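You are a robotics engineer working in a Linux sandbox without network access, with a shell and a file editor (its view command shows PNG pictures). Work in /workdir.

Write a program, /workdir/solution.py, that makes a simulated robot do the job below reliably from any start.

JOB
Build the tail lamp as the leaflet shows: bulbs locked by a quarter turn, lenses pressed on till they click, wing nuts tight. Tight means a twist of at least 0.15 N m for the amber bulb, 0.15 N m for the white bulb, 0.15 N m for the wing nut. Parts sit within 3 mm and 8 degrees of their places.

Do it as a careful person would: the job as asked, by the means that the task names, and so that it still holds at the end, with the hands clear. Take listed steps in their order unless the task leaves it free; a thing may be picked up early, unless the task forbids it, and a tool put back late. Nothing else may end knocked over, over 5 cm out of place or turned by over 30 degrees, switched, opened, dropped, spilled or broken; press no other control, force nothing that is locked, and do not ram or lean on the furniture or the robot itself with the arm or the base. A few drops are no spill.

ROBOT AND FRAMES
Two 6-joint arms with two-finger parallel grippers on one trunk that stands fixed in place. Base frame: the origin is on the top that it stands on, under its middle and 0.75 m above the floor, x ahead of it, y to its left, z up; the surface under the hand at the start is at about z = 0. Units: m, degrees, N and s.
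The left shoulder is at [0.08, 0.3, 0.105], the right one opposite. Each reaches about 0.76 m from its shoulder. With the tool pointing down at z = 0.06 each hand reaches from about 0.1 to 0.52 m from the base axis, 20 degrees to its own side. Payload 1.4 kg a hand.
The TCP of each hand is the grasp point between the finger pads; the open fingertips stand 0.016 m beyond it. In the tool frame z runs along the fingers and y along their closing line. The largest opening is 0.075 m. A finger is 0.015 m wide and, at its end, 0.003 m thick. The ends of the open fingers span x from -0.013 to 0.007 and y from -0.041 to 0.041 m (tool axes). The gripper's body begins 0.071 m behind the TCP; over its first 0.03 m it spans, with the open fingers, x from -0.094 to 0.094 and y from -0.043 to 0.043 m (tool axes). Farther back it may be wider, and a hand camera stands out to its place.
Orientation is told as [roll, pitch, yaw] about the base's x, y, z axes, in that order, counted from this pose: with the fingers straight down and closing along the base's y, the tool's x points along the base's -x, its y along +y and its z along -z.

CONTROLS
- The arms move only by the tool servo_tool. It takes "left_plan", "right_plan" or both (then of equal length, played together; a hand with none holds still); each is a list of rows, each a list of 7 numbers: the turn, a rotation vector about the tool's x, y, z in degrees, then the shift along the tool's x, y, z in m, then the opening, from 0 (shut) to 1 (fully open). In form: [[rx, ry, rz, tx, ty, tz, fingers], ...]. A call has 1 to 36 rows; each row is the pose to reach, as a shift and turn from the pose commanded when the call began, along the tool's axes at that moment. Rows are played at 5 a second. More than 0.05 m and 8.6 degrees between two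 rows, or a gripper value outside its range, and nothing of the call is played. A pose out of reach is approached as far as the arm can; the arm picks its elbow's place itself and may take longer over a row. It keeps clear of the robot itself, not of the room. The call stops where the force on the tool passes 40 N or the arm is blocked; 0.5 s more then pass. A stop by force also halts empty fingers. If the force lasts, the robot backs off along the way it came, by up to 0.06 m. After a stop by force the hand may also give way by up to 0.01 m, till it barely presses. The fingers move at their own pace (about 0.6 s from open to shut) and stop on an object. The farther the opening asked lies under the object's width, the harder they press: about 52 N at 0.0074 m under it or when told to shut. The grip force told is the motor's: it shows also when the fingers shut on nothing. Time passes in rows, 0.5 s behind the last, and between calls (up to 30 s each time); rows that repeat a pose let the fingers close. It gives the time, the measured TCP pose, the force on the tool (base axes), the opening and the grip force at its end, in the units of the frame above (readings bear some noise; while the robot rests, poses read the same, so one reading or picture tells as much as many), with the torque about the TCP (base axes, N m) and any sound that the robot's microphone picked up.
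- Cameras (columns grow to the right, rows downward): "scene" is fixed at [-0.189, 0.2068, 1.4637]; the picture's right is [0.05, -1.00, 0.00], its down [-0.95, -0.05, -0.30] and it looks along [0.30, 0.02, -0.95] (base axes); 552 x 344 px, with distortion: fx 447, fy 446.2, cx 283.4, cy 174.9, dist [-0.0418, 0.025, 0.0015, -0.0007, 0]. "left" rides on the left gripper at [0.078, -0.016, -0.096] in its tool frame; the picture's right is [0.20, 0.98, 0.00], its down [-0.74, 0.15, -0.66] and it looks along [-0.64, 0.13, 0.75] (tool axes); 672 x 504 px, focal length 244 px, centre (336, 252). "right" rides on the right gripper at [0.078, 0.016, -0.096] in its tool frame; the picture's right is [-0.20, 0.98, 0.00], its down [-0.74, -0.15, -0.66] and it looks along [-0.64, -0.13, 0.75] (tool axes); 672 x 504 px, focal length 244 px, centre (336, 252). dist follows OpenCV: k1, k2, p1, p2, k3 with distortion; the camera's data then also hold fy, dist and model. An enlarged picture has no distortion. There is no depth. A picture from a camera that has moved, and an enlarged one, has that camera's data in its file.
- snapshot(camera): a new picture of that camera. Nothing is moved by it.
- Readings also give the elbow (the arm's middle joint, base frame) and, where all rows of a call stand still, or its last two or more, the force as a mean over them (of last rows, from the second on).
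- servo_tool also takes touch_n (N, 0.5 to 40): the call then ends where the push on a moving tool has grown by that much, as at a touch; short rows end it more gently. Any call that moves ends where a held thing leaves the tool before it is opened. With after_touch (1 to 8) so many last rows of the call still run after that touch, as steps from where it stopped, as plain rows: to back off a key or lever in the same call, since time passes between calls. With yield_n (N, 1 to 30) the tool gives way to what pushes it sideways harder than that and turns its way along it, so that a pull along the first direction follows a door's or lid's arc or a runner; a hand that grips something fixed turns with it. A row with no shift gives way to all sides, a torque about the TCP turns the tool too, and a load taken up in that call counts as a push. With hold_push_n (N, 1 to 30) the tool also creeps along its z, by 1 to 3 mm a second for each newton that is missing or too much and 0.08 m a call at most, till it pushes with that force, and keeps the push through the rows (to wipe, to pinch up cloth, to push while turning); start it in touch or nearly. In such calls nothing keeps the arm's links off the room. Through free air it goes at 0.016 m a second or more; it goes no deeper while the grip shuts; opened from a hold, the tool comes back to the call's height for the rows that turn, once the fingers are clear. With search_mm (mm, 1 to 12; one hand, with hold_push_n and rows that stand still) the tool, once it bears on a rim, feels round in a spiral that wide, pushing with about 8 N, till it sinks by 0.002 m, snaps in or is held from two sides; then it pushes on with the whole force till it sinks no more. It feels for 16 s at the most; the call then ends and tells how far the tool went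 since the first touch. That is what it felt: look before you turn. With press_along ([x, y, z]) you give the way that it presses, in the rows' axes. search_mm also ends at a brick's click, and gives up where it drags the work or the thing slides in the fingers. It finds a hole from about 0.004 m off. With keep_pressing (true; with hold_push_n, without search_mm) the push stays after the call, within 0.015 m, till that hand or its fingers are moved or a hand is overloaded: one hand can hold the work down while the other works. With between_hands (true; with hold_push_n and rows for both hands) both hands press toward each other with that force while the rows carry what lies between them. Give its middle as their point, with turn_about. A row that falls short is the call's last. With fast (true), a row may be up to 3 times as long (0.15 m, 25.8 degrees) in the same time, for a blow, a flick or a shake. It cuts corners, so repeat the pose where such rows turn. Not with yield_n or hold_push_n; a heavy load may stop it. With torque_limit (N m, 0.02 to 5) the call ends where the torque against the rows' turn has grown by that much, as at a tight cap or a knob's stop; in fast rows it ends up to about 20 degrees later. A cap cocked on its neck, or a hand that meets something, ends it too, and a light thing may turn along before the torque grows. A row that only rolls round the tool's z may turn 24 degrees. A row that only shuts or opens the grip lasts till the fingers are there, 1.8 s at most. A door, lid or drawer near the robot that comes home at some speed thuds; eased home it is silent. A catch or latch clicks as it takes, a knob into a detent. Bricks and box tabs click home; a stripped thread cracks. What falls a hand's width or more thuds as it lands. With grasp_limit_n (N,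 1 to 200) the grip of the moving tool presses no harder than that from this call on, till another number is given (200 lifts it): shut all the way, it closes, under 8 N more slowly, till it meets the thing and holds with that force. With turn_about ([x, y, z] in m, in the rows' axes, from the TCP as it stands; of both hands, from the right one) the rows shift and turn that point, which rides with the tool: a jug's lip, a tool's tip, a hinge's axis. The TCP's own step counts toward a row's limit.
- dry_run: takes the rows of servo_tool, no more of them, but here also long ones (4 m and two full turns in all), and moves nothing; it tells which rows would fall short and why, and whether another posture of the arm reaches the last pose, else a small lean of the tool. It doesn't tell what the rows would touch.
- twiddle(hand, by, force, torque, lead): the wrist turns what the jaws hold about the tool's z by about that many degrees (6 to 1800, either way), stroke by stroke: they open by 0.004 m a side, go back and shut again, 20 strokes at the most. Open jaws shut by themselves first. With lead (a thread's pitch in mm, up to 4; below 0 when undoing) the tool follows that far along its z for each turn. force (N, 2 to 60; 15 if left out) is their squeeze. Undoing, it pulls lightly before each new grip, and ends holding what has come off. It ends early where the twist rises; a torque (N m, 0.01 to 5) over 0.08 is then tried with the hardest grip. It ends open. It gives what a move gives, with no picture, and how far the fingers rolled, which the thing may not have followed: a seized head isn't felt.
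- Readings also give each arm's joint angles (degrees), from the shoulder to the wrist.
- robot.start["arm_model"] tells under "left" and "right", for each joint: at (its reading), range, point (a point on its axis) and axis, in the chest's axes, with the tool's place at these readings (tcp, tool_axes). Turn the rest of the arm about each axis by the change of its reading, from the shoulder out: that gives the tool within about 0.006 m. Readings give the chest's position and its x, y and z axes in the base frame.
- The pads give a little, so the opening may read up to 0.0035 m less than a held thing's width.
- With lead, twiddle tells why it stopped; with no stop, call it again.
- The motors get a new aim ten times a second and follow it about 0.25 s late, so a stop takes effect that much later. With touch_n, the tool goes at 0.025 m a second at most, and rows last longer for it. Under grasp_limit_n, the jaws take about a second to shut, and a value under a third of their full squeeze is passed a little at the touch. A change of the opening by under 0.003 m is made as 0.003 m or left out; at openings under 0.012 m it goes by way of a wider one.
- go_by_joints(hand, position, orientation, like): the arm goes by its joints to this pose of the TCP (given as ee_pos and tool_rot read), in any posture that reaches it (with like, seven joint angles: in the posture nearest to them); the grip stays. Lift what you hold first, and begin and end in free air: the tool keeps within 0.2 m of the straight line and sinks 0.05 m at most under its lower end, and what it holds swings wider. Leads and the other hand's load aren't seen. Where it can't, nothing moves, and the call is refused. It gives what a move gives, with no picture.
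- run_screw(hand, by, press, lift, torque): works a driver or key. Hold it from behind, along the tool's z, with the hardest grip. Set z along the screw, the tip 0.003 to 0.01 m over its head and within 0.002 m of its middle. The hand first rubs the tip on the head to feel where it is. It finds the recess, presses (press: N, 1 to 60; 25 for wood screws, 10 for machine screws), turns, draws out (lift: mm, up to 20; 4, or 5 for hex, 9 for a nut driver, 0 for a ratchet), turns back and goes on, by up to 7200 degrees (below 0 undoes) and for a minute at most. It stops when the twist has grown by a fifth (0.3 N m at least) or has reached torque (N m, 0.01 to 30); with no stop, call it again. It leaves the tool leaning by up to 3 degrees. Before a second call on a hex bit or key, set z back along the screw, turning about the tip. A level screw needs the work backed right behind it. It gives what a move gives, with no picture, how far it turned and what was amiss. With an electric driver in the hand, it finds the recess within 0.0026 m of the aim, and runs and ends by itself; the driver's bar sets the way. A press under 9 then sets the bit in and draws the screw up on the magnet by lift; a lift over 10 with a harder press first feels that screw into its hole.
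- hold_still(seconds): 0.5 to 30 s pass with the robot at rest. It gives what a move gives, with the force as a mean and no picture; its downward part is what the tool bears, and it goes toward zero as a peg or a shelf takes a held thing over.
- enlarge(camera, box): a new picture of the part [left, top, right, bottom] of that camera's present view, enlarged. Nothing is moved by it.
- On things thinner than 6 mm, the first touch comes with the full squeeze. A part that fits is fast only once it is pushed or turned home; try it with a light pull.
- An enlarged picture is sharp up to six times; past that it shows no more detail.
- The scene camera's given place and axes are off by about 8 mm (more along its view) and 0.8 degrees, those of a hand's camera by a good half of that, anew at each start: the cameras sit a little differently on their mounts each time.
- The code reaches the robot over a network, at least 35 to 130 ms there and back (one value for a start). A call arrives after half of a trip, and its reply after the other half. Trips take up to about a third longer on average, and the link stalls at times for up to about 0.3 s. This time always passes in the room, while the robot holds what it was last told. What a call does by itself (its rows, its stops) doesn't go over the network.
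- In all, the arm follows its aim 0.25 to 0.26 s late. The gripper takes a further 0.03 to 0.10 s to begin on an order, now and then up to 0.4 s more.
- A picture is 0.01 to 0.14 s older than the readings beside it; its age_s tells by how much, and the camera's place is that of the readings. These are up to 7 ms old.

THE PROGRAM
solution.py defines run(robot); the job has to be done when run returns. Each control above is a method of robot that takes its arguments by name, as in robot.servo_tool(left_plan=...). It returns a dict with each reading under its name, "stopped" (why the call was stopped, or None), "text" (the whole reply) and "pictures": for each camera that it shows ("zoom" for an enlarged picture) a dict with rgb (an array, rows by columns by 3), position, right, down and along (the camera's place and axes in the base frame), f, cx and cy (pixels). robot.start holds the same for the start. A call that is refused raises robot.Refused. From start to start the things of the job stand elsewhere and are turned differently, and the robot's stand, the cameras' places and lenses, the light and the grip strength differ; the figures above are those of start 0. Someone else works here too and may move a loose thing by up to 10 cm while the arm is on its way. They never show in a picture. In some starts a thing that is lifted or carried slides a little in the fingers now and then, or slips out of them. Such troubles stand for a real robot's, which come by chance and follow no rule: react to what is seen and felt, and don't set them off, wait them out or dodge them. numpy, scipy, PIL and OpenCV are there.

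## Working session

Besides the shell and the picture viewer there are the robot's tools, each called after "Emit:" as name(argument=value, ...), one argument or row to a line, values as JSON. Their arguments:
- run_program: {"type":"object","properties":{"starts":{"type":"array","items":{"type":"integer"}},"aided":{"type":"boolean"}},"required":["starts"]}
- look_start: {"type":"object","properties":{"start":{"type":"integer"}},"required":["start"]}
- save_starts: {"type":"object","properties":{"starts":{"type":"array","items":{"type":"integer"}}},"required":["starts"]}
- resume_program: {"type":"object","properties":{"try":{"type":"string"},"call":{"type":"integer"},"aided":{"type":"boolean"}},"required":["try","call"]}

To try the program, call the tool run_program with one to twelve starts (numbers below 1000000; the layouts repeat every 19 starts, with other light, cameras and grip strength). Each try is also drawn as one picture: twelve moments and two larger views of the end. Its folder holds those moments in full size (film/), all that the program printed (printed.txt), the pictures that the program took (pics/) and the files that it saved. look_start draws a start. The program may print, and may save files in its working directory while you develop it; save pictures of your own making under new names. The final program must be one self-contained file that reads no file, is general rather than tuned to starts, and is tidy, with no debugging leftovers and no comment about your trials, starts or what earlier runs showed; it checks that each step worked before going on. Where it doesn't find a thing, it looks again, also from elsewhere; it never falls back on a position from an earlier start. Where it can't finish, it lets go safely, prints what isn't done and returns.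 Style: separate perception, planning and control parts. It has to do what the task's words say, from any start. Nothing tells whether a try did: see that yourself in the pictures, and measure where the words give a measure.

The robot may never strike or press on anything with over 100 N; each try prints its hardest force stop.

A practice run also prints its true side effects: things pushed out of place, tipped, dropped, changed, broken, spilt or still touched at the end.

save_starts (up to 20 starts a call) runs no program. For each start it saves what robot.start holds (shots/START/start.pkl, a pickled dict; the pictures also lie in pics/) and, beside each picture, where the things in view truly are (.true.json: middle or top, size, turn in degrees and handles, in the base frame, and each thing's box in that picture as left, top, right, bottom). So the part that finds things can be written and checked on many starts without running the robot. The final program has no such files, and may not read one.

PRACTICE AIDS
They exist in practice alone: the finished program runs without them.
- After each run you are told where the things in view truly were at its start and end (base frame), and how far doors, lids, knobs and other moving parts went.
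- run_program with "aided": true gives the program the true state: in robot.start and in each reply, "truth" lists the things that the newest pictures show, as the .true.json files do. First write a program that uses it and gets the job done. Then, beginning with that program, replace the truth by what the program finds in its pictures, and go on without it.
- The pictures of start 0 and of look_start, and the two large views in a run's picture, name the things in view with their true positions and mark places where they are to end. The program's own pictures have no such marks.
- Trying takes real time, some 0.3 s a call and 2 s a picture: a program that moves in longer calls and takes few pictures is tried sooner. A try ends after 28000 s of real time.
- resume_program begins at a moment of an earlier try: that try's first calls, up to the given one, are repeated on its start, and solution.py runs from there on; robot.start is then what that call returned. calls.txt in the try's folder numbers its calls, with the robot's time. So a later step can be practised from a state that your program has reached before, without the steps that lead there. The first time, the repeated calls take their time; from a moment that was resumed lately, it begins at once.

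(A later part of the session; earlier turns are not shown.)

```bash
cd /workdir && cat src/m_arm.py src/n_hands.py
```

```text
# ======================================================================================
# Control: one soft arm
# ======================================================================================

class Interrupted(Trouble):
    """The robot ended a move early."""


class Arm:
    """Moves an arm in true joint angles.

    The robot is only told shifts, so the aim of the motors is kept here. A joint rests short of its aim by
    its friction; that slack is learnt and added to every move. A force is made by aiming beyond the contact.
    """

    STIFFNESS = np.array([80.0, 80.0, 80.0, 17.0, 17.0, 17.0])
    FRICTION = np.array([0.6, 1.3, 1.0, 0.8, 0.7, 0.8]) * DEG
    TAP_GAIN = np.array([0.42, 0.6, 0.6, 0.42, 0.42, 0.42])
    EASE = 0.25 * DEG

    def __init__(self, robot, side, calibration):
        self.robot, self.side, self.calibration = robot, side, calibration
        self.friction = {way: self.FRICTION.copy() for way in (-1, 1)}
        self.opening = FULL_OPENING
        self.correction = np.eye(4)
        self.load, self.snaps = None, 0
        self.read(robot.start)
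        self.aim, self.aim_known = self.reading.copy(), False

    # ---- state

    def read(self, reply):
        """Takes the readings; the tool's pose is finer than the joint angles and refines them."""
        angles = np.delete(reply[self.side + "_joint angles"], 2)
        q = (angles - JOINT_ZERO) * JOINT_SIGN[self.side] * DEG
        tool = pose(np.subtract(reply[self.side + "_ee_pos"], self.calibration.feet[self.side]),
                    Rotation.from_euler("xyz", reply[self.side + "_tool_rot"], degrees=True).as_matrix() @ TOOL_DOWN)
        scale = np.array([1, 1, 1, 10, 10, 10])
        J, error = jacobian(q) * scale[:, None], difference(tool, chain(q)[0]) * scale
        self.reading = q + np.linalg.solve(J.T @ J + np.eye(6), J.T @ error)
        self.width = reply[self.side + "_width"]
        self.force = np.array(reply[self.side + "_ft_force"])
        self.torque = np.array(reply[self.side + "_torque"])
        self.snaps += "snap" in reply.get("text", "").partition("heard")[2]

    @property
    def foot(self):
        return self.correction @ self.calibration.foot(self.side)

    @property
    def joints(self):
        return self.calibration.true_joints(self.side, self.reading, self.aim)

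    @property
    def tool(self):
        return self.foot @ chain(self.joints)[0]

    @property
    def slack(self):
        return self.aim - self.motor_angles(self.joints)

    def motor_angles(self, q):
        return q - self.calibration.joint_error(self.side, q)

    def joints_for(self, tools):
        return solve_chain(inv(self.foot) @ tools)

    def jacobian(self, point=None):
        return np.kron(np.eye(2), self.foot[:3, :3]) @ jacobian(self.joints, point)

    # ---- aims

    def take_aim(self):
        """Sets the motors' aim to a known one, where the arm stands."""
        if self.aim_known:
            return
        aim = np.clip(self.reading, JOINT_LOW + DEG, JOINT_HIGH - DEG)
        tool = chain(aim)[0]
        try:
            self.read(self.robot.go_by_joints(
                hand=self.side, position=(tool[:3, 3] + self.calibration.feet[self.side]).tolist(),
                orientation=Rotation.from_matrix(tool[:3, :3] @ TOOL_DOWN).as_euler("xyz", degrees=True).tolist()))
            self.aim, self.aim_known = aim, True
        except self.robot.Refused:
            pass

    def rows_through(self, aims, pace, turn):
        """The aims of the rows that lead through these aims, easing in and out."""
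        corners = np.vstack([self.aim, aims])
        fine = np.vstack([corners[:1]] + [np.linspace(a, b, 9)[1:] for a, b in zip(corners, corners[1:])])
        T = chain(fine)[0]
        turned = norm(rotvec(T[1:, :3, :3] @ T[:-1, :3, :3].transpose(0, 2, 1)))
        moved = np.maximum(norm(np.diff(T[:, :3, 3], axis=0)), 0.2 * np.abs(np.diff(fine, axis=0)).max(1))
        run = np.r_[0, np.cumsum(np.maximum(moved / pace, turned / turn) + 1e-9)]
        count = int(np.ceil(run[-1])) + (run[-1] > 2)
        steps = np.ones(count)
        steps[[0, -1]] = 0.5
        at = np.cumsum(steps) / steps.sum() * run[-1]
        return np.stack([np.interp(at, run, column) for column in fine.T], 1)

    def play(self, rows, **options):
        """Plays one row for each aim."""
        rows = np.clip(rows, JOINT_LOW + 0.3 * DEG, JOINT_HIGH - 0.3 * DEG)
        for first in range(0, len(rows), 20):
            part = rows[first:first + 20]
            steps = inv(chain(self.aim)[0]) @ chain(part)[0]
            plan = np.c_[rotvec(steps) / DEG, steps[:, :3, 3], np.full(len(part), self.opening / FULL_OPENING)]
            try:
                reply = self.robot.servo_tool(**{self.side + "_plan": plan.tolist()}, **options)
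            except self.robot.Refused as refusal:
                raise Trouble(str(refusal)) from refusal
            self.read(reply)
            self.aim = np.array(part[-1])
            if reply["stopped"] or "out of reach" in reply["text"]:
                self.aim, self.aim_known = self.reading.copy(), False
                raise Interrupted(reply["stopped"]) if reply["stopped"] else Trouble("the arm could not follow")

    def steer(self, aims, pace=0.03, turn=7 * DEG, rest=1, **options):
        rows = self.rows_through(np.atleast_2d(aims), pace, turn)
        self.play(np.vstack([rows] + [rows[-1]] * rest), **options)

    def grip(self, opening, force=200):
        self.opening = float(np.clip(opening, 0, FULL_OPENING))
        self.play([self.aim] * 3, grasp_limit_n=force)

    def relax(self):
        """Takes all push off the joints."""
        self.steer(self.motor_angles(self.joints), pace=0.012)

    # ---- moves

    def friction_toward(self, way):
        return np.where(way > 0, self.friction[1], -self.friction[-1])

    def learn_friction(self, way, moved):
        slack = self.slack
        for sign in (-1, 1):
            usable = (way == sign) & (moved * sign > 0.1 * DEG) & (slack * sign > 0.2 * DEG) & (slack * sign < 2.4 * DEG)
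            self.friction[sign][usable] += 0.6 * (slack * sign - self.friction[sign])[usable]

    def follow(self, path, pace=0.03, turn=7 * DEG, rest=1, learn=True, **options):
        """Moves through the joint angles of a path, leading each joint by its friction."""
        start = anchor = last = self.joints
        slack, way, aims = self.slack, np.zeros(6), []
        for q in path:
            going = np.abs(q - anchor) > 0.15 * DEG
            turning = going & (np.sign(q - anchor) != way)
            way, anchor = np.where(going, np.sign(q - anchor), way), np.where(going, q, anchor)
            if turning.any():
                start = np.where(turning, last, start)
                slack = np.where(turning, self.friction_toward(way), slack)
                aims.append(self.motor_angles(last) + np.where(turning, 0.8, 1) * slack)
            aims.append(self.motor_angles(q) + slack)
            last = q
        self.steer(aims, pace, turn, rest, **options)
        if learn:
            self.learn_friction(way, self.joints - start)

    def line_to(self, goal, step=0.006):
        """Joint angles along the straight way of the tool to a pose."""
        start = self.tool
        change = difference(goal, start)
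        count = int(max(norm(change[3:]) / step, norm(change[:3]) / (4 * DEG))) + 1
        path = self.joints_for(np.array([nudged(start, change * k / count) for k in range(1, count + 1)]))
        if np.isnan(path).any() or np.abs(np.diff(np.vstack([self.joints, path]), axis=0)).max() > 25 * DEG:
            raise Trouble("the way is out of reach")
        return path

    def glide(self, goal, pace=0.012, **options):
        self.follow(self.line_to(goal), pace, **options)

    def tap(self, change, extra=0.0):
        """Turns joints by less than they would slip by themselves, with one short pulse; it leaves them at ease."""
        way = np.sign(change)
        ease = np.clip(np.where(way != 0, way, self.aim - self.reading), -self.EASE, self.EASE)
        pulse = (1.35 * self.friction_toward(way) + way * extra + change / self.TAP_GAIN - ease) * (way != 0)
        pulse /= max(1, norm(jacobian(self.reading)[:3] @ pulse) / (8 * DEG))
        self.play(self.reading + ease + np.outer((0, 1, 0), pulse))

    def settle(self, goal, point=(0, 0, 0), tolerance=0.4 * MM, height=1.2 * MM, heading=1.0 * DEG, tries=10):
        """Brings a point that rides with the tool to where it lies when the tool is at the goal.

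        The heavy joints make coarser steps, so the wrist makes up for what they leave over.
        """
        scale = np.array([1 / (2 * DEG), 1 / (2 * DEG), 1 / heading, 1 / tolerance, 1 / tolerance, 1 / height])
        extra = np.zeros((6, 2))
        for attempt in range(tries + 1):
            error = difference(goal @ pose(point), self.tool @ pose(point)) * scale
            there = max(norm(error[3:5]), np.abs(error).max()) < 1
            if attempt == tries or (there and np.abs(self.aim - self.reading).max() < 2 * self.EASE):
                return there
            J, change = self.jacobian(point) * scale[:, None], np.zeros(6)
            for joints in () if there else ([3, 4, 5], [1, 3, 4, 5], [1, 2, 3, 4, 5], [0, 1, 2, 3, 4, 5]):
                change[joints] = np.linalg.lstsq(J[:, joints], error, rcond=None)[0]
                if np.abs(error - J @ change).max() < 0.7:
                    break
            if np.abs(change).max() > 12 * DEG:
                raise Trouble("the arm is far from where it should be")
            if np.abs(change).max() > 1.3 * DEG:
                self.follow([self.joints + change], 0.006)
                continue
            change[np.abs(change * norm(J.T)) < 0.3] = 0
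            before, slot = self.joints, (np.arange(6), (change > 0).astype(int))
            self.tap(change, extra[slot])
            short = np.abs(change) - np.sign(change) * (self.joints - before)
            extra[slot] = np.clip(extra[slot] + 0.7 * short / self.TAP_GAIN, -0.8 * DEG, 1.5 * DEG)


# ======================================================================================
# Control: going, taking and putting down
# ======================================================================================

class Hands:
    """The basic skills. One arm works at a time while the other is parked."""

    def __init__(self, arms, planner, eyes):
        self.arms, self.planner, self.eyes = arms, planner, eyes
        self.working = set()

    def travel(self, arm, goal):
        other = self.planner.other(arm)
        if other.side in self.working:
            self.park(other)
        self.working.add(arm.side)
        self.move(arm, goal)

    def move(self, arm, goal):
        arm.take_aim()
        arm.correction = np.eye(4)
        arm.follow(self.planner.space(arm).path(arm.joints, goal), rest=2)

    def park(self, arm):
        self.move(arm, self.planner.parking(arm))
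        self.working.discard(arm.side)

    def travel_to(self, arm, tool):
        arm.correction = np.eye(4)
        goal = arm.joints_for(tool)
        if not joint_room(goal) > 0:
            raise Trouble("the place is out of reach")
        self.travel(arm, goal)

    def look_at(self, arm, point, **options):
        """Brings the camera over a point; tells whether it could."""
        arm.correction = np.eye(4)
        outlooks = self.planner.outlooks(arm, point, **options)
        if len(outlooks):
            self.travel(arm, outlooks[0])
        return len(outlooks) > 0

    def sweep(self, arm, lean):
        """Swings the drawn-in hand round high over the table, looking to either side; yields at each halt."""
        outward = 1 if arm.side == "left" else -1
        for roll, swings in ((90, (-55, -25, 5, 35, 65, 95)), (-90, (70, 40, 10, -20, -50)), (0, (50,))):
            for swing in swings:
                arm.follow([perch(outward * swing * DEG, 0.17, 0.195, lean, outward * roll * DEG)], 0.045, 8 * DEG)
                yield
        self.working.add(arm.side)

    def rise(self, arm, height, pace=0.012):
        arm.glide(shifted(arm.tool, EZ * height), pace)

    def close_on(self, arm, part, grasp, squeeze):
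        arm.grip(0, squeeze)
        if not grasp.width - 4.5 * MM < arm.width < grasp.width + 2.5 * MM:
            width = arm.width
            arm.grip(grasp.opening)
            raise Trouble(f"the fingers closed to {width / MM:.0f} mm on the {part.kind.name}")

    def come_down(self, arm, part, tool, opening):
        """Brings the fingers to a pose beside a part, measuring the part once more on the way.

        Fingertips that drag cannot be centred, so they go the last of the way to the table afterwards.
        """
        beside, arm.opening = inv(part.pose) @ tool, opening
        self.travel_to(arm, shifted(tool, EZ * Planner.HOVER))
        arm.glide(shifted(tool, EZ * 0.018), rest=2)
        if self.eyes.measure(arm, part, 1.5 * MM, 1.5 * DEG).score < Eyes.GOOD:
            raise Trouble(f"the {part.kind.name} is not where it was")
        goal, balls = part.pose @ beside, gripper_balls(opening)
        spare = max(0, 3.5 * MM - (apply(goal, balls[:, :3])[:, 2] - balls[:, 3]).min())
        goal = shifted(goal, EZ * spare)
        arm.glide(goal, 0.006)
        arm.settle(goal, tolerance=1.0 * MM, height=1.0 * MM, heading=1.5 * DEG, tries=4)
        if norm((arm.tool - goal)[:3, 3]) > 3.5 * MM:
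            raise Trouble(f"the fingers did not get down beside the {part.kind.name}")
        depth = spare + (arm.tool - goal)[2, 3]
        if spare > MM and depth > 0.5 * MM:
            self.sink(arm, depth + 0.5 * MM, EZ * FINGERTIP)

    def take(self, hop):
        """Grips a part and lifts it."""
        arm, part, grasp = hop.arm, hop.part, hop.grasp
        twin = inv(part.pose) @ hop.source
        self.come_down(arm, part, hop.start, grasp.opening)
        self.close_on(arm, part, grasp, part.kind.squeeze)
        held, meant = inv(arm.tool) @ part.pose @ twin, inv(grasp.tool)
        held[:3, :3] = rot(EY * rotvec(held[:3, :3] @ meant[:3, :3].T)[1]) @ meant[:3, :3]
        held[1, 3] = meant[1, 3]
        arm.load = Load(part, grasp, held, held, arm.width)
        self.rise(arm, Planner.HOVER)

    def shove(self, shove):
        arm, part = shove.arm, shove.part
        self.come_down(arm, part, shove.start, 0.0)
        arm.glide(shifted(arm.tool, shove.way), 0.006, learn=False)
        part.pose = shifted(part.pose, 0.8 * shove.way)
        arm.glide(shifted(arm.tool, 0.15 * -shove.way), 0.006)
        self.rise(arm, Planner.HOVER)

    def let_go(self, arm, opening):
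        load = arm.load
        load.part.pose = arm.tool @ load.pose
        arm.grip(opening)
        arm.load = None

    def sink(self, arm, depth, point):
        """Lowers the tool by the shoulder alone, which does not sway it. Gives how far it went."""
        before = apply(arm.tool, point)[2]
        arm.follow([arm.joints + np.eye(6)[1] * depth / -arm.jacobian(point)[5, 1]], 0.003, rest=2, learn=False)
        return before - apply(arm.tool, point)[2]

    def push(self, arm, force, point, seconds=1.0):
        """Builds up a downward push at a point that rides with the tool."""
        load = arm.jacobian(point)[5] * -force / Arm.STIFFNESS
        aim = arm.motor_angles(arm.joints) + load
        aim[1] += arm.friction[1][1]
        arm.steer(aim, 0.012, rest=int(seconds * 5))

    def put_down(self, arm, target):
        """Sets the load on the table."""
        load = arm.load
        self.travel_to(arm, shifted(target @ inv(load.pose), EZ * Planner.HOVER))
        self.eyes.measure_load(arm)
        arm.glide(shifted(target @ inv(load.pose), EZ * 0.003), 0.008)
        self.sink(arm, 0.005, load.pose[:3, 3])
        arm.relax()
        self.let_go(arm, load.grasp.opening)
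        settled = load.part.kind.settled(load.part.pose)
        load.part.pose = settled if tilt_of(target) < 30 * DEG else pose((*settled[:2, 3], target[2, 3]), target[:3, :3])
        self.rise(arm, Planner.HOVER)

    def back_off(self, arm):
        """After a step has failed: takes the push off, lifts the hand clear and gives the part that it has lost."""
        arm.take_aim()
        load, lost = arm.load, None
        if load:
            arm.grip(0, load.part.kind.squeeze)
            if abs(arm.width - load.width) > 3 * MM:
                self.let_go(arm, load.grasp.opening)
                lost = load.part
        arm.relax()
        if not arm.load and arm.opening < arm.width - 2 * MM:
            arm.grip(arm.width + 8 * MM)
        for bias in (1, 1, 0.002, 0.002, 0.002):
            space, outward = self.planner.space(arm), unit((arm.tool - arm.foot)[:3, 3] * (1, 1, 0))
            tools = np.array([shifted(arm.tool, 0.015 * unit(EZ + aside * outward)) for aside in (0, 1, -1)])
            q = np.nan_to_num(arm.joints_for(tools))
            merits = np.where((space.room(q) > 0) & (space.leeway(q) > 0), space.gaps(q) + (bias, 0, 0), -1)
            if space.gaps(arm.joints[None])[0] < Space.TRAVEL_GAP and merits.max() > -1:
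                arm.glide(tools[merits.argmax()])
        return lost
```

```bash
cd /workdir && cat src/o_fitter.py src/z_job.py
```

```text
# ======================================================================================
# Control: setting parts in, pressing them home and turning them tight
# ======================================================================================

class Fitter:
    """Works at the housing. Every step is measured against the housing itself."""

    FLEX = 0.17 * MM
    PECKS = MM * np.array([(0, 0, 0), (0, 0, 0), (1.2, 0, 0), (-1.2, 0, 0), (0, 1.2, 0), (0, -1.2, 0)])
    PITCH = {NUT: 1 * MM, AMBER_BULB: 4 * MM, WHITE_BULB: 4 * MM}
    STIFF, TIGHT = 0.25, 0.42

    def __init__(self, planner, eyes, hands):
        self.planner, self.eyes, self.hands = planner, eyes, hands

    def sight(self, arm, y):
        self.eyes.anchor(arm, self.eyes.view(arm, np.array((0, 0.6 * y, FLOOR)), 0.13))
        if arm.load:
            self.eyes.measure_load(arm)

    @staticmethod
    def height(arm, force=0.0):
        """How high the load's underside is; under a push the arm bends and reads too low."""
        return (arm.tool @ arm.load.pose)[2, 3] + Fitter.FLEX * force

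    def line_up(self, arm, seat, mouth):
        """Holds the load just over a pose, so that it gets there when the shoulder alone lowers it."""
        def over(height):
            slope = arm.jacobian(arm.load.pose[:3, 3])[:, 1]
            return nudged(mouth, slope / slope[5] * height) @ inv(arm.load.pose)

        arm.glide(over(0.004), 0.008, rest=2)
        for _ in range(3):
            self.sight(arm, seat.y)
            before = arm.reading
            arm.settle(over(0.003), arm.load.pose[:3, 3], heading=seat.heading)
            if arm.reading is before:
                break

    def goes_in(self, arm, seat):
        point, inside = arm.load.pose[:3, 3], max(seat.mouth - 0.0035, (seat.mouth + seat.rest) / 2)
        self.hands.sink(arm, 0.007, point)
        for force in (3, 6, 10):
            self.hands.push(arm, force, point, 0.4)
            if self.height(arm, force) < inside:
                return True
        return False

    def set_in(self, arm, seat, yaw):
        """Brings the load down into its seat; where it catches, it is lifted, measured again and tried a little aside."""
        load = arm.load
        self.hands.travel_to(arm, flat(0, seat.y, yaw, seat.approach) @ inv(load.pose))
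        self.sight(arm, seat.y)
        arm.glide(flat(0, seat.y, yaw, seat.approach - 0.002) @ inv(load.pose), 0.008)
        for peck in self.PECKS:
            self.line_up(arm, seat, shifted(flat(0, seat.y, yaw, seat.mouth), peck))
            if self.goes_in(arm, seat):
                if self.height(arm) > seat.rest + 0.002:
                    arm.glide(shifted(arm.tool, EZ * (seat.rest + MM - self.height(arm))), 0.006, learn=False)
                return
            arm.relax()
            self.hands.rise(arm, 0.01)
        raise Trouble(f"the {seat.kind.name} would not go in")

    def leave(self, arm, seat):
        """Lets go of the load in its seat and lifts the hand off."""
        part = arm.load.part
        arm.relax()
        self.hands.let_go(arm, seat.release)
        part.pose, part.fitted = flat(0, seat.y, yaw_of(part.pose), seat.home if part.fast else seat.rest), True
        self.hands.rise(arm, Planner.HOVER)

    def snaps_home(self, arm, point):
        before = arm.snaps
        for force in (8, 14, 20, 26, 32):
            self.hands.push(arm, force, point, 0.6)
            if arm.snaps > before:
                return True
        return False

    def touch_down(self, part, at, opening, yaws):
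        """Brings the fingertips of whichever hand suits best just over a point of a part."""
        axes = [tool_axes(yaw * DEG, lean * DEG) for yaw in yaws for lean in (0, 10, 20, 30)]
        arm, tool = self.planner.stance([pose(at + EZ * 0.004 - R[:, 2] * FINGERTIP, R) for R in axes], opening)
        arm.opening = opening
        self.hands.travel_to(arm, shifted(tool, EZ * Planner.LIFT))
        self.sight(arm, at[1])
        arm.glide(tool, 0.008)
        return arm

    def press_seal(self, part):
        """Presses the seal's two cross bars down with the open fingers."""
        arm = self.touch_down(part, EZ * (part.pose[2, 3] + 0.003), 0.059, (0, 180))
        for force in (5, 12, 20):
            self.hands.push(arm, force, EZ * FINGERTIP)
        arm.relax()
        self.hands.rise(arm, Planner.HOVER)
        return arm

    def press_lens(self, part):
        """Presses on a lens with the fingertips; gives the arm, and whether the lens has clicked."""
        arm = self.touch_down(part, part.pose[:3, 3] + EZ * 0.052, 0.02, range(0, 360, 30))
        snapped = self.snaps_home(arm, EZ * FINGERTIP)
        arm.relax()
        self.hands.rise(arm, 0.02)
        return arm, snapped

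    def stroke(self, part, seat, wanted):
        """Turns a part clockwise in one grip; gives the arm, and whether the part stood tight from the start of it."""
        arm, tools = self.planner.stroke(part, wanted)
        grasp = part.kind.turning_grasps[0]
        arm.opening = grasp.opening
        self.hands.travel_to(arm, shifted(tools[0], EZ * Planner.LIFT))
        self.eyes.anchor(arm, self.eyes.view(arm, part.pose[:3, 3], 0.08))
        if part.kind.folds and abs(self.eyes.measure_heading(arm, part)) > 14 * DEG:
            return arm, False
        arm.glide(tools[0], 0.008)
        arm.settle(tools[0], tolerance=1.5 * MM, heading=3 * DEG, tries=2)
        self.hands.close_on(arm, part, grasp, 30)
        start, lead = arm.tool, self.PITCH[part.kind] / (2 * np.pi)
        path = [shifted(tool, (start - tools[0])[:3, 3] - EZ * (MM + lead * Planner.STEP * k)) for k, tool in enumerate(tools)]
        try:
            arm.follow(arm.joints_for(np.array(path[1:])), learn=False, torque_limit=self.STIFF)
            stiff = arm.torque[2] > self.STIFF
        except Interrupted:
            stiff = True
        before, after = (np.arctan2(tool[1, 1], tool[0, 1]) for tool in (start, arm.tool))
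        turned = (before - after + 0.5) % (2 * np.pi) - 0.5 - stiff * 30 * DEG
        tight = stiff and turned < 20 * DEG and self.resists(arm, part)
        part.pose = flat(0, seat.y, yaw_of(part.pose) - turned, max(seat.home, part.pose[2, 3] - lead * turned))
        arm.relax()
        arm.grip(grasp.opening)
        self.hands.rise(arm, Planner.LIFT)
        return arm, tight

    def resists(self, arm, part):
        """Whether a gripped part stands against some degrees more with the twist of a tight one."""
        axis, start = pose(part.pose[:3, 3]), arm.tool
        for degrees in (3, 6, 10, 14):
            arm.glide(axis @ flat(0, 0, -degrees * DEG) @ inv(axis) @ start, learn=False, rest=2)
            if arm.torque[2] > self.TIGHT:
                return True
        return False

    def tighten(self, part, seat):
        """Turns a bulb or a nut, stroke by stroke, till it is tight; gives the arm that did it."""
        wanted, strokes = (180 * DEG, 50) if part.kind is NUT else (135 * DEG, 5)
        for _ in range(strokes):
            arm, tight = self.stroke(part, seat, wanted)
            if tight:
                return arm
        raise Trouble(f"the {part.kind.name} does not get tight")


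# ======================================================================================
# The job
# ======================================================================================

class Job:
    PATIENCE = 10

    def __init__(self, robot):
        model, chest = robot.start["arm_model"], np.array(robot.start["chest position"])
        self.calibration = Calibration({side: (chest + model[side]["point"][0]) * (1, 1, 0) for side in SIDES})
        self.bench = Bench()
        self.arms = {side: Arm(robot, side, self.calibration) for side in SIDES}
        self.eyes = Eyes(robot, self.bench, self.calibration)
        self.scout = Scout(self.bench, self.calibration, self.eyes)
        self.planner = Planner(self.bench, self.calibration, self.arms)
        self.hands = Hands(self.arms, self.planner, self.eyes)
        self.fitter = Fitter(self.planner, self.eyes, self.hands)
        self.to_do = list(SEATS)

    # ---- looking

    def shoot(self, arm):
        return self.scout.shoot(arm, self.planner.other(arm))

    def sweep(self, lean=15 * DEG):
        """Wide pictures of the whole table from both hands."""
        for arm in self.arms.values():
            arm.opening = FULL_OPENING
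            self.hands.move(arm, perch(0, 0.17, 0.195, lean))
        return [self.shoot(arm) for arm in self.arms.values() for _ in self.hands.sweep(arm, lean)]

    def glance(self, point):
        """A wide picture from high over a point, if a hand can get there."""
        for arm in sorted(self.arms.values(), key=lambda arm: norm(arm.foot[:3, 3] - point)
                          - 0.2 * (arm.side in self.hands.working)):
            if self.hands.look_at(arm, point, distances=(0.13, 0.16, 0.2)):
                return [self.shoot(arm)]
        return []

    def survey(self):
        """Finds the housing and all that stands round it, and measures the arms against the housing."""
        shots = [self.shoot(arm) for arm in self.arms.values()] + self.sweep()
        for arm in self.arms.values():
            self.eyes.measure_fingertips(arm)
        if not self.scout.find_housing(shots):
            self.calibration.start_from(np.eye(4))
            shots += self.sweep(30 * DEG)
            if not self.scout.find_housing(shots):
                raise Trouble("the housing was not found")
        self.scout.take_stock(shots)
        for arm in self.arms.values():
            for joints in self.planner.varied_outlooks(arm, EZ * FLOOR, 4):
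                self.hands.travel(arm, joints)
                self.eyes.anchor(arm, self.eyes.view(arm))

    def search(self, kind, near):
        """Looks for a part round where it last was; tells whether it was found."""
        shots = []
        for corner in square(near, 0.05)[[0, 2, 1, 3]]:
            shots += self.glance(np.r_[corner, 0.02])
            if len(shots) > 1 and self.scout.look_for(kind, [self.scout.sight(shot) for shot in shots],
                                                      self.scout.top_near(near, 0.22)):
                return True
        return False

    def search_everywhere(self, kind):
        """Looks over the whole table again, and then from over each part of it."""
        shots = self.sweep()
        self.scout.take_stock(shots)
        for x, y in itertools.product((0.25, 0.45), (-0.5, -0.25, 0, 0.25, 0.5)):
            if not self.bench.loose(kind):
                shots += self.glance(apply(self.calibration.base, (x, y, 0.02)))
        if not self.bench.loose(kind):
            self.scout.take_stock(shots)
        if not self.bench.loose(kind):
            raise Trouble(f"no {kind.name} was found")

    def examine(self, move):
        """Looks closely at a part and its neighbours with the hand that is to move it."""
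        arm, part = move.arm, move.part
        if not self.hands.look_at(arm, part.middle, like=arm.joints_for(move.start)):
            return
        gone = self.scout.review(self.shoot(arm), part.middle)
        unclear = part not in gone and self.eyes.measure(arm, part, 3 * MM, 0.003 / part.kind.reach).score < Eyes.GOOD
        if unclear:
            self.bench.things.remove(part)
            gone.append(part)
        for thing in gone:
            self.search(thing.kind, thing.middle)
        if unclear:
            raise Trouble(f"the {part.kind.name} was not seen clearly")

    def viewpoints(self, point):
        """Brings one hand after the other to different outlooks on a point, and yields the arm at each."""
        for arm in sorted(self.arms.values(), key=lambda arm: norm(arm.foot[:3, 3] - point)):
            for joints in self.planner.varied_outlooks(arm, point, 2):
                self.hands.travel(arm, joints)
                yield arm

    def inspect(self, part, doubt, viewpoints):
        """The pose of a part in the housing from the first viewpoint that shows it; None if none does."""
        poses = (self.eyes.inspect(arm, part, doubt) for arm in viewpoints)
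        return next((T for T in poses if T is not None), None)

    # ---- building

    def perform(self, move, seat):
        """Makes a move; a lens that it brings to its seat is pressed on in the same grip."""
        arm, part = move.arm, move.part
        if isinstance(move, Shove):
            self.hands.shove(move)
            return
        self.hands.take(move)
        if not move.final:
            self.hands.put_down(arm, move.target)
            return
        self.fitter.set_in(arm, seat, yaw_of(move.target))
        try:
            part.fast = part.kind in LENSES and self.fitter.snaps_home(arm, arm.load.pose[:3, 3])
        finally:
            self.fitter.leave(arm, seat)

    def fasten(self, part, seat):
        """Presses or turns a part home as its kind needs, and checks that it sits there."""
        arm = self.arms[min(self.hands.working)]
        if part.kind is SEAL:
            arm = self.fitter.press_seal(part)
        elif part.kind.turning_grasps:
            arm = self.fitter.tighten(part, seat)
            part.fast = part.pose[2, 3] < seat.home + 2 * MM
        elif part.kind in LENSES and not part.fast:
            arm, part.fast = self.fitter.press_lens(part)
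        part.pose = flat(0, seat.y, yaw_of(part.pose), seat.home)
        seen = self.inspect(part, 1.5 * MM, itertools.chain([arm], () if part.fast else self.viewpoints(part.middle)))
        if not (part.fast if seen is None else seat.holds(seen, 1.7 * MM + part.fast * 1.3 * MM)):
            raise Trouble(f"the {part.kind.name} does not sit home in its place")

    def reconsider(self, part, seat):
        """After a mishap at a seat: a part that is not well in it counts as loose again, or as lost."""
        seen = self.inspect(part, 3 * MM, self.viewpoints(part.middle))
        if seen is not None and seat.holds(seen, seat.rest - seat.home + 2 * MM):
            part.pose = flat(0, seat.y, yaw_of(seen), np.clip(seen[2, 3], seat.home, seat.rest))
            part.fast = part.fast and seen[2, 3] < seat.home + 2 * MM
        elif part.fast:
            return
        elif seen is not None:
            part.pose, part.fitted = seen, False
        elif self.search(part.kind, part.middle):
            self.bench.things.remove(part)

    def recover(self, seat):
        """Gets the hands clear and empty after a mishap, and finds out where the parts are."""
        for arm in self.arms.values():
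            lost = self.hands.back_off(arm) if arm.side in self.hands.working else None
            if lost:
                self.bench.things.remove(lost)
                self.search(lost.kind, lost.middle)
            elif arm.load:
                self.hands.put_down(arm, self.planner.stop_for(arm))
        if self.bench.part_in(seat):
            self.reconsider(self.bench.part_in(seat), seat)

    def fill(self, seat):
        """Works at a seat, planning anew after every look, move and mishap, till a part sits home in it."""
        done, failed, examined, shaken = [], [], [], False
        for _ in range(50):
            move = None
            try:
                if shaken:
                    self.recover(seat)
                    examined, shaken = [], False
                if self.bench.part_in(seat):
                    self.fasten(self.bench.part_in(seat), seat)
                    return
                if not self.bench.loose(seat.kind):
                    self.search_everywhere(seat.kind)
                move = self.planner.next_move(seat, done, failed)
                if (move.part, move.arm) in examined:
                    self.perform(move, seat)
                    done, examined = done + [move], []
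                else:
                    examined.append((move.part, move.arm))
                    self.examine(move)
            except Trouble:
                failed, shaken = failed + [move], True
                if len(failed) >= self.PATIENCE:
                    raise
        raise Trouble(f"the {seat.kind.name} was moved about to no avail")

    def assemble(self):
        while self.to_do:
            self.fill(self.to_do[0])
            self.to_do.pop(0)

    def withdraw(self):
        """Puts down what a hand still holds and parks both arms."""
        for arm in sorted(self.arms.values(), key=lambda arm: arm.side not in self.hands.working):
            for _ in range(3):
                try:
                    self.hands.back_off(arm)
                    if arm.load:
                        self.hands.put_down(arm, self.planner.stop_for(arm))
                    self.hands.park(arm)
                    break
                except Trouble as trouble:
                    print(f"The {arm.side} arm is not clear yet: {trouble}.")


def run(robot):
    job = Job(robot)
    try:
        job.survey()
        job.assemble()
        print("The tail lamp is built.")
    except Trouble as trouble:
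        print(f"Stopped: {trouble}. Not fitted: {', '.join(seat.kind.name for seat in job.to_do)}.")
    finally:
        job.withdraw()
```

```bash
cd /workdir && cat src/d_models.py
```

```text
# ======================================================================================
# Models of the gripper, the station and the parts
# ======================================================================================

FULL_OPENING = 0.075
FINGERTIP = 0.016
# Cuts through a finger, in mm: height over its tip, least and greatest x, inner and outer face from the pad.
FINGER_CUTS = MM * np.array([(0, -3.8, 3.7, 0.6, 2.0), (2, -6.5, 6.3, 0, 2.9), (20, -20, 6.5, 0, 6),
                             (44, -39, 7, 1, 13.5), (58, -65, 7, 1.5, 22), (71, -88, 8, 2, 30)])


def finger_solids(side):
    def cut(height, back, front, inner, outer):
        return [(x, side * y, FINGERTIP - height) for x in (back, front) for y in (inner, outer)]
    cuts = [cut(*row) for row in FINGER_CUTS]
    return [Solid(sum(cuts[:3], []), "finger")] + [Solid(a + b, "finger", False) for a, b in zip(cuts[2:], cuts[3:])]


FINGERS = {side: finger_solids(side) for side in (-1, 1)}
PALM = [Solid(slab(0.045, 0.056, -0.1, -0.064, -0.04), "finger", False)]


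def gripper_scene(width):
    """The gripper's solids in the tool frame."""
    return [(pose(EY * side * width / 2), solids) for side, solids in FINGERS.items()] + [(np.eye(4), PALM)]


def gripper_balls(width):
    """Balls that fill the gripper, in the tool frame; those far from the fingertips have room to spare."""
    rows = []
    for height in MM * np.array([1.5, 7, 14, 22, 31, 41, 52, 63]):
        back, front, _, outer = (np.interp(height, FINGER_CUTS[:, 0], FINGER_CUTS[:, k]) for k in range(1, 5))
        radius = outer / 2
        rows += [beads((back + radius, side * (width / 2 + radius), FINGERTIP - height),
                       (front - radius, side * (width / 2 + radius), FINGERTIP - height),
                       radius + height / 30, max(5 * MM, 1.6 * radius)) for side in (-1, 1)]
    rows += [beads((-0.078, y, -0.074), (-0.006, y, -0.074), 0.02, 0.025) for y in (-0.04, -0.014, 0.014, 0.04)]
    rows += [beads((-0.044, 0, -0.105), (-0.044, 0, -0.135), 0.038, 0.03),
             beads((0.0, 0, -0.12), (0.06, 0, -0.108), 0.018, 0.02),
             beads((0.086, -0.016, -0.105), (0.086, 0.016, -0.105), 0.024, 0.04)]
    return np.vstack(rows)


def guarded_balls(side, width):
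    """The hand with the room round it that the robot keeps clear of the arm's own foot and upper arm."""
    outward = -1 if side == "left" else 1
    body = MM * np.array([(85, 18 * outward, -112, 39), (42, 10 * outward, -114, 33), (-45, 0, -172, 54), (-34, 0, -78, 68)])
    finger = MM * np.array([(0, 1, 3, 34), (-34, 5, -33, 38), (-77, 10, -64, 44), (-4, 15, -60, 39)]) + (0, width / 2, 0, 0)
    return np.vstack([body, finger, finger * (1, -1, 1, 1)])


# The world is the housing's frame: origin on the table under its middle, y toward the amber end, z up.
BOARD_TOP, FLOOR, WALL_TOP, SOCKET_TOP, STUD_TOP = 0.018, 0.032, 0.042, 0.046, 0.045
SOCKETS, STUDS = (0.062, 0.0, -0.062), (0.126, -0.126)
WALL_CUT = [(0.0035, FLOOR - MM), (0.0035, 0.04), (0.002, 0.0419), (0, 0.0419), (0, FLOOR - MM)]
CABLE_WAY = MM * np.array([(33, -70, 24), (48, -69, 19), (60, -80, 6), (70, -105, 3), (70, -135, 4)])
CABLE = [Solid(slab(0.008, 0.012, 0, 0.011, 0.07, -0.147), "white", False),
         *(Solid(rod(a, b, 0.0024), "dark", False) for a, b in zip(CABLE_WAY, CABLE_WAY[1:]))]
HOUSING = [
    *CABLE,
    Solid(bevelled(0.0477, 0.1498, 0, BOARD_TOP), "wood"),
    Solid(bevelled(0.0197, 0.1418, BOARD_TOP, FLOOR), "dark"),
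    Solid(bevelled(0.0327, 0.0947, BOARD_TOP, FLOOR), "dark"),
    *(Solid([(side * (0.032 - inset), y, z) for inset, z in WALL_CUT for y in (-0.094, 0.094)], "dark")
      for side in (-1, 1)),
    *(Solid([(x, side * (0.094 - inset), z) for inset, z in WALL_CUT for x in (-0.032, 0.032)], "dark")
      for side in (-1, 1)),
    *(Solid(lathe([(0.01, FLOOR), (0.01, SOCKET_TOP)], y=y), "brass") for y in SOCKETS),
    *(Rim(0.01, SOCKET_TOP, (0.7, 0), y) for y in SOCKETS), *(Rim(0.0079, 0.045, (-0.7, 0.7), y) for y in SOCKETS),
    *(Solid(lathe([(0.0029, FLOOR), (0.0029, 0.0437), (0.002, STUD_TOP)], y=y, sides=12), "brass") for y in STUDS),
]
HOUSING_BLOCKS = [
    block(0.048, 0.15, -0.02, BOARD_TOP), block(0.02, 0.142, 0, FLOOR), block(0.033, 0.095, 0, FLOOR),
    *(block(0.0015, 0.094, 0, WALL_TOP, x=x) for x in (-0.0305, 0.0305)),
    *(block(0.032, 0.0015, 0, WALL_TOP, y=y) for y in (-0.0925, 0.0925)),
    *(post(0.01, 0, SOCKET_TOP, y=y) for y in SOCKETS), *(post(0.003, 0, STUD_TOP, y=y) for y in STUDS),
    block(0.008, 0.012, 0, 0.011, 0.07, -0.147), *(beam(a, b, 0.003) for a, b in zip(CABLE_WAY, CABLE_WAY[1:])),
]
ROBOT_BLOCKS = [post(0.06, -0.02, 0.09), post(0.05, 0, 0.7, x=-0.01)]
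FOOT_BLOCKS = [block(0.04, 0.102, -0.02, 0.012), post(0.04, 0, 0.07), post(0.062, 0.055, 0.15)]


def arm_blocks(arm):
    T, points, _ = chain(arm.joints)
    points, tool = apply(arm.foot, points), arm.foot @ T
    return [beam(a, b, 0.05) for a, b in zip(points[1:4], points[2:5])] + [
        Block(tool @ pose((-0.005, 0, -0.09)), (0.11, 0.07, 0.11), 0.03)]


def tool_axes(yaw, lean=0.0):
    """Fingers down, turned by yaw, then leant about the closing line; a positive lean lowers the camera."""
    return rot(EZ * yaw) @ TOOL_DOWN @ rot(EY * -lean)


@dataclass
class Grasp:
    """The tool's pose in a part's frame, the width that it holds and the opening on the way there."""
    tool: np.ndarray
    width: float
    opening: float
    fitting: bool = True
    cost: float = 0.0


def pinch(at, depth, yaw, lean, width, opening, bank=0, rest=np.eye(4), **more):
    """A grasp whose pads meet at a point, with the fingertips so far beyond it.

    Angles are in degrees and count from the upright as the part lies in the given rest.
    """
    axes = rest[:3, :3].T @ tool_axes(yaw * DEG, lean * DEG) @ rot(EX * bank * DEG)
    return Grasp(pose(at - axes @ (-depth / 6, 0, FINGERTIP - depth), axes), width, opening, **more)


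@dataclass(eq=False)
class Kind:
    """A kind of thing. Its frame has the origin in the middle of its underside as it is fitted, z up.

    It is looked for in its rests, and may be put down in its stops. Only parts have grasps.
    A part that is screwed in also has grasps to turn it with, in the order of their lean.
    """
    name: str
    solids: list
    blocks: list
    folds: int
    balls: np.ndarray = None
    grasps: list = ()
    squeeze: float = 0.0
    rests: list = (np.eye(4),)
    stops: list = (np.eye(4),)
    standing_solids: list = None
    front: list = None
    turning_grasps: list = ()

    def __post_init__(self):
        points = np.vstack([solid.points for solid in self.solids])
        self.middle = (points.min(0) + points.max(0)) / 2
        self.reach = norm(points - self.middle).max()

    def looks(self, T):
        return self.standing_solids if self.standing_solids and tilt_of(T) < 45 * DEG else self.solids

    def period(self, T):
        """After what turn about the upright it looks the same again."""
        return 2 * np.pi if tilt_of(T) > 30 * DEG else 2 * np.pi / self.folds if self.folds else 0.0

    def twins(self, T):
        """The poses in which the part looks the same as in T; no folds means that it is round."""
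        if not self.folds and tilt_of(T) > 30 * DEG:
            across = unit(np.cross(EZ, T[:3, 2]))
            return np.array([pose(T[:3, 3], np.c_[np.cross(y, T[:3, 2]), y, T[:3, 2]]) for y in (across, -across)])
        count = self.folds or 24
        return np.array([T @ flat(0, 0, 2 * np.pi * k / count) for k in range(count)])

    @staticmethod
    def settled(T):
        """How a part comes to rest that is let go on the table: from a small tilt it rights itself."""
        return flat(*T[:2, 3], yaw_of(T)) if tilt_of(T) < 30 * DEG else T


def seal_kind():
    bars = [(0.0022, 0.087, x, 0) for x in (-0.026, 0.026)] + [(0.025, 0.0022, 0, y) for y in (-0.088, 0.088)]
    bars += [(0.027, 0.0073, 0, y) for y in (-0.031, 0.031)]
    rim = [(-0.026, -0.088, 0.0015), (0.026, -0.088, 0.0015), (0.026, 0.088, 0.0015), (-0.026, 0.088, 0.0015)]
    return Kind("seal", [Solid(slab(a, b, 0, 0.003, x, y), "rubber") for a, b, x, y in bars],
                [block(a, b, 0, 0.003, x, y) for a, b, x, y in bars], 2,
                np.vstack([beads(a, b, 0.002, 0.015) for a, b in zip(rim, rim[1:] + rim[:1])]),
                [pinch((0, y, 0.0015), 0.004, 0, lean, 0.014, 0.026)
                 for y in (-0.031, 0.031) for lean in (0, 10, 20, 30)], 30, [pose(EZ * 0.012), np.eye(4)])


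def reflector_kind():
    ring = lathe([(0.016, 0.007)], sides=10)
    looks = [Solid(lathe([(0.023, 0), (0.023, 0.014)]), "steel", False), Rim(0.023, 0.014), Rim(0.0218, 0.014),
             Rim(0.0104, 0.003, (-0.69, 0.72)), Rim(0.023, 0, (1, 0))]
    return Kind("reflector", looks, [post(0.023, 0, 0.014)], 0, np.c_[ring, np.full(10, 0.007)],
                [pinch((0, 0, 0.0105), 0.0042 - abs(lean) / 3e4, 0, lean, 0.046, 0.062, fitting=abs(lean) < 20)
                 for lean in (0, 15, -15, 30, -30, 42)], 30)


def bulb_kind(colour):
    neck = MM * np.array([(7.3, 16), (8.3, 19.1)])
    globe = MM * np.array([(8.3, 19.1), (11.7, 25), (12.95, 31), (12.4, 37), (9.3, 42.5), (5.3, 45), (1, 46)])
    cap = MM * np.array([(6.6, 0.4), (7.4, 1.2), (7.4, 16)])
    glass = [Solid(lathe(neck), colour), Solid(lathe(globe), colour), Rim(0.0074, 0.016, (1, 0))]
    lying, centre = pose((-0.0227, 0, 0.0073), rot(EY * 80 * DEG)), EZ * 0.033
    grasps = [pinch(centre, 0.008, 0, lean, 0.026, 0.042, cost=float(-70 < lean < -15))
              for lean in (0, 15, -15, 30, -30, 38, -38, 44, -44, 52, -52, 60, -60, 80, -80, 100, -100, 115, -115)]
    cramped = dict(rest=lying, fitting=False, cost=1.5)
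    for lean in (0, 20, -20):
        grasps += [pinch(centre, 0.005, yaw, lean, 0.026, 0.035, bank, **cramped)
                   for yaw in (0, 30, 150, 180, 210, 330) for bank in (0, 18, -18)]
        grasps += [pinch(EZ * 0.023, 0.005, yaw, lean, 0.046, 0.056, **cramped) for yaw in (90, 270)]
        grasps += [pinch(EZ * 0.007, 0.005, 180, lean, 0.015, 0.024, **cramped)]
    return Kind(colour + " bulb", glass + [Solid(lathe(cap), "steel", False)],
                [post(0.0075, 0, 0.02), post(0.013, 0.023, 0.044)], 0,
                np.array([(*centre, 0.013), (0, 0, 0.018, 0.0075), (0, 0, 0.007, 0.007)]), grasps, 25,
                [lying, pose(EZ * 0.004)], [lying], glass + [Solid(lathe(cap), "steel")],
                turning_grasps=[pinch(centre, 0.008, 0, lean, 0.026, 0.04) for lean in range(-12, 25, 4)])


def lens_kind(colour):
    cap = np.vstack([slab(half, half, 0.046, top, corner=0.003)
                     for half, top in MM * np.array([(27.75, 48), (27.15, 49.9), (25.7, 50.7)])])
    walls = Solid(slab(0.02775, 0.02775, 0, 0.046, corner=0.003), "frosted" if colour == "white" else colour)
    corners = np.array(list(itertools.product((-0.021, 0, 0.021), (-0.021, 0, 0.021), (0.008, 0.026, 0.044))))
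    return Kind(colour + " lens", [walls, Solid(cap, colour)], [block(0.028, 0.028, 0, 0.052, corner=0.003)], 4,
                np.c_[corners, np.full(27, 0.008)],
                [pinch((0, 0, 0.038), 0.012, 0, lean, 0.056, FULL_OPENING, fitting=abs(lean) < 20)
                 for lean in (0, 15, -15, 30, -30, 45, -45, 55)], 45)


def guard_kind():
    bends = [(0.1035, 0.002), (0.098, 0.0076), (0.098, 0.055), (0.0922, 0.061)]
    line = bends + [(-y, z) for y, z in bends[::-1]]
    wires = [((x, *a), (x, *b)) for x in (-0.014, 0.014) for a, b in zip(line, line[1:])]
    wires += [((-0.014, y, 0.061), (0.014, y, 0.061)) for y in (-0.031, 0.031)]
    soles = [beads((-0.015, y, 0.0025), (0.015, y, 0.0025), 0.0025, 0.01) for y in (-0.136, -0.118, 0.118, 0.136)]
    grasps = [pinch((0, 0, 0.061), 0.0045, 0, lean, 0.066, FULL_OPENING) for lean in (0, 12)]
    grasps += [pinch((0, y, 0.061), 0.009, 90, lean, 0.032, 0.056, fitting=False, cost=abs(y) * 20)
               for y in (0, -0.045, 0.045, -0.075, 0.075) for lean in (0, 20, 40)]
    return Kind("guard", [Solid(slab(0.018, 0.02, 0, 0.003, y=y, corner=0.002), "yellow") for y in (-0.118, 0.118)]
                + [Solid(rod(a, b, 0.002), "yellow") for a, b in wires],
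                [block(0.018, 0.02, 0, 0.003, y=y) for y in (-0.118, 0.118)]
                + [block(0.0175, 0.1015, 0, 0.057, corner=0.003), block(0.0175, 0.097, 0, 0.064)],
                2, np.vstack(soles + [beads(a, b, 0.002, 0.016) for a, b in wires]), grasps, 45)


def nut_kind():
    wing = MM * np.array([(6, 1.7), (11, 4), (15.9, 10.9), (15.8, 15.7), (13, 17.6), (9.2, 16.6), (5, 9.8)])

    def wings(corners, faces):
        return [Solid([(side * x, y, z) for x, z in corners for y in faces], "steel") for side in (-1, 1)]

    lying = wings(wing, (0.0013, 0.0015)) + [Solid(lathe([(0.0065, 0), (0.0065, 0.0102)]), "steel")]
    standing = wings(wing[3:], (-0.0015, 0.0015)) + [Solid(lathe([(0.0065, 0.0099), (0.0065, 0.0102)]), "steel")]
    grasps = [pinch((0, 0, 0.007), 0.004, 0, lean, 0.013, 0.026) for lean in (0, 15, -15, 28, -28)]
    # On its side a nut may have one wing tip on the table, so there the fingertips go almost as low.
    depths = {0: 2.5, 20: 2.5, -20: 2.5, 54: 4.0, -54: 3.2, 60: 4.2, -60: 3.5, 75: 4.8, -75: 4.5, 90: 5.5, -90: 5.5,
              110: 4.1, -110: 4.6}
    grasps += [pinch((0, 0, 0.013), depth * MM, 90, lean, 0.032, 0.046, fitting=False) for lean, depth in depths.items()]
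    rests = [pose((0, 0.009, 0.0065), rot(EX * 90 * DEG)), np.eye(4)]
    return Kind("wing nut", lying, [post(0.0065, 0, 0.01), block(0.016, 0.0015, 0.004, 0.0176)], 2,
                np.array([(0, 0, 0.0055, 0.0055), (0.012, 0, 0.013, 0.004), (-0.012, 0, 0.013, 0.004)]), grasps, 25,
                rests, rests + [pose(EZ * 0.0025, rot(EX * 22 * DEG))], standing,
                turning_grasps=[pinch(EZ * 0.008, 0.003 - abs(lean) / 5e4, 0, lean, 0.013, 0.02) for lean in range(-8, 37, 4)])


def leaflet_kind():
    """A board that leans back on a stand; the origin is the middle of its lower edge."""
    lean = rot(EY * 27 * DEG)
    tent = [(x, y, z) for x, z in ((0, 0), (0, 0.004), (0.133, 0.265), (0.193, 0)) for y in (-0.21, 0.21)]
    blocks = [Block(pose(lean @ (0.028, 0, 0.149), lean), (0.03, 0.213, 0.151)), block(0.04, 0.213, 0, 0.2, 0.153)]
    front = [Solid([(x, y + side, z) for x, z in ((0, 0), (0, 0.004), (0.05, 0.102), (0.05, 0)) for side in (-0.07, 0.07)],
                   "paper") for y in (-0.14, 0, 0.14)]
    return Kind("leaflet", front + [Solid(tent, "paper", False)], blocks, 1, front=[Solid(tent[:6], "paper")])


def seal_rest_kind():
    pieces = [(0.031, 0.07, 0, 0.004, 0, 0)] + [(0.031, 0.004, 0, 0.012, 0, y) for y in (-0.0575, 0.0575)]
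    return Kind("seal rest", [Solid(slab(*piece), "wood") for piece in pieces], [block(*piece) for piece in pieces], 2)


LAMP = Kind("housing", HOUSING, HOUSING_BLOCKS, 2)
HOLDER = Kind("bulb holder", [Solid(bevelled(0.0783, 0.0185, 0, 0.0155), "wood")], [block(0.0785, 0.0185, 0, 0.0157)], 2)
LEAFLET, SEAL_REST = leaflet_kind(), seal_rest_kind()
SEAL, REFLECTOR, GUARD, NUT = seal_kind(), reflector_kind(), guard_kind(), nut_kind()
AMBER_BULB, WHITE_BULB = bulb_kind("amber"), bulb_kind("white")
AMBER_LENS, RED_LENS, WHITE_LENS = LENSES = lens_kind("amber"), lens_kind("red"), lens_kind("white")


@dataclass
class Seat:
    """Where a part belongs. The heights are those of its underside on the way in."""
    kind: Kind
    y: float
    approach: float  # clear over what is already there
    mouth: float  # where it can first catch on something
    rest: float  # set in
    home: float  # pressed or screwed down
    heading: float  # how exactly it has to be turned on the way in
    release: float  # the opening that lets go of it there

    def goals(self):
        """The poses in which the part can be let go there; a nut may face any way."""
        yaws = np.arange(0, np.pi - DEG, 15 * DEG) if self.kind is NUT else [0.0]
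        return [flat(0, self.y, yaw, self.rest + 2 * MM) for yaw in yaws]

    def holds(self, T, height):
        """Whether a part in this pose sits here, no more than so high over its home."""
        middle = apply(T, self.kind.middle) - self.kind.middle - (0, self.y, self.home)
        return norm(middle[:2]) < 3 * MM and middle[2] < height and tilt_of(T) < min(8 * DEG, 0.004 / self.kind.reach)


SEATS = [
    Seat(SEAL, 0.0, 0.056, 0.041, 0.0345, FLOOR, 0.4 * DEG, 0.022),
    *(Seat(REFLECTOR, y, 0.062, SOCKET_TOP, FLOOR, FLOOR, 5 * DEG, 0.052) for y in SOCKETS),
    *(Seat(kind, y, 0.062, SOCKET_TOP, 0.0355, 0.0345, 5 * DEG, 0.04)
      for kind, y in zip((AMBER_BULB, WHITE_BULB, WHITE_BULB), SOCKETS)),
    *(Seat(kind, y, 0.092, 0.046, 0.038, 0.035, 0.7 * DEG, 0.066) for kind, y in zip(LENSES, SOCKETS)),
    Seat(GUARD, 0.0, 0.08, STUD_TOP, FLOOR, FLOOR, 0.2 * DEG, FULL_OPENING),
    *(Seat(NUT, y, 0.068, STUD_TOP, 0.041, 0.035, 3 * DEG, 0.021) for y in STUDS),
]


@dataclass(eq=False)
class Thing:
    """Something on the bench. A part is fitted once it is left in its seat, and fast once it is locked there."""
    kind: Kind
    pose: np.ndarray
    fitted: bool = False
    fast: bool = False

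    @property
    def middle(self):
        return apply(self.pose, self.kind.middle)

    def gap_to(self, blocks, shift=(0, 0, 0)):
        centres = apply(self.pose, self.kind.balls[:, :3]) + shift
        return min((piece.distance(centres) - self.kind.balls[:, 3]).min() for piece in blocks)


@dataclass
class Load:
    """A part in the fingers, with its pose in the tool's frame as it was gripped and as it was last seen."""
    part: Thing
    grasp: Grasp
    gripped: np.ndarray
    pose: np.ndarray
    width: float


class Bench:
    """What is known to stand on the table, and what else has to be kept clear of."""

    def __init__(self):
        self.housing = Thing(LAMP, np.eye(4))
        self.things = [self.housing]
        self.top, self.clutter = None, []

    def changed(self, without, *added):
        bench = copy.copy(self)
        bench.things = [thing for thing in self.things if thing is not without] + list(added)
        return bench

    def loose(self, kind=None):
        return [thing for thing in self.things if thing.kind.grasps and not thing.fitted and kind in (None, thing.kind)]

    def part_in(self, seat):
        return next((thing for thing in self.things if thing.fitted and thing.kind is seat.kind
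                     and abs(thing.pose[1, 3] - seat.y) < 0.01), None)

    def scene(self, *without):
        return [(thing.pose, thing.kind.looks(thing.pose)) for thing in self.things if thing not in without]

    def blocks(self, *without):
        return self.clutter + [piece.placed(thing.pose) for thing in self.things if thing not in without
                               for piece in thing.kind.blocks]
```

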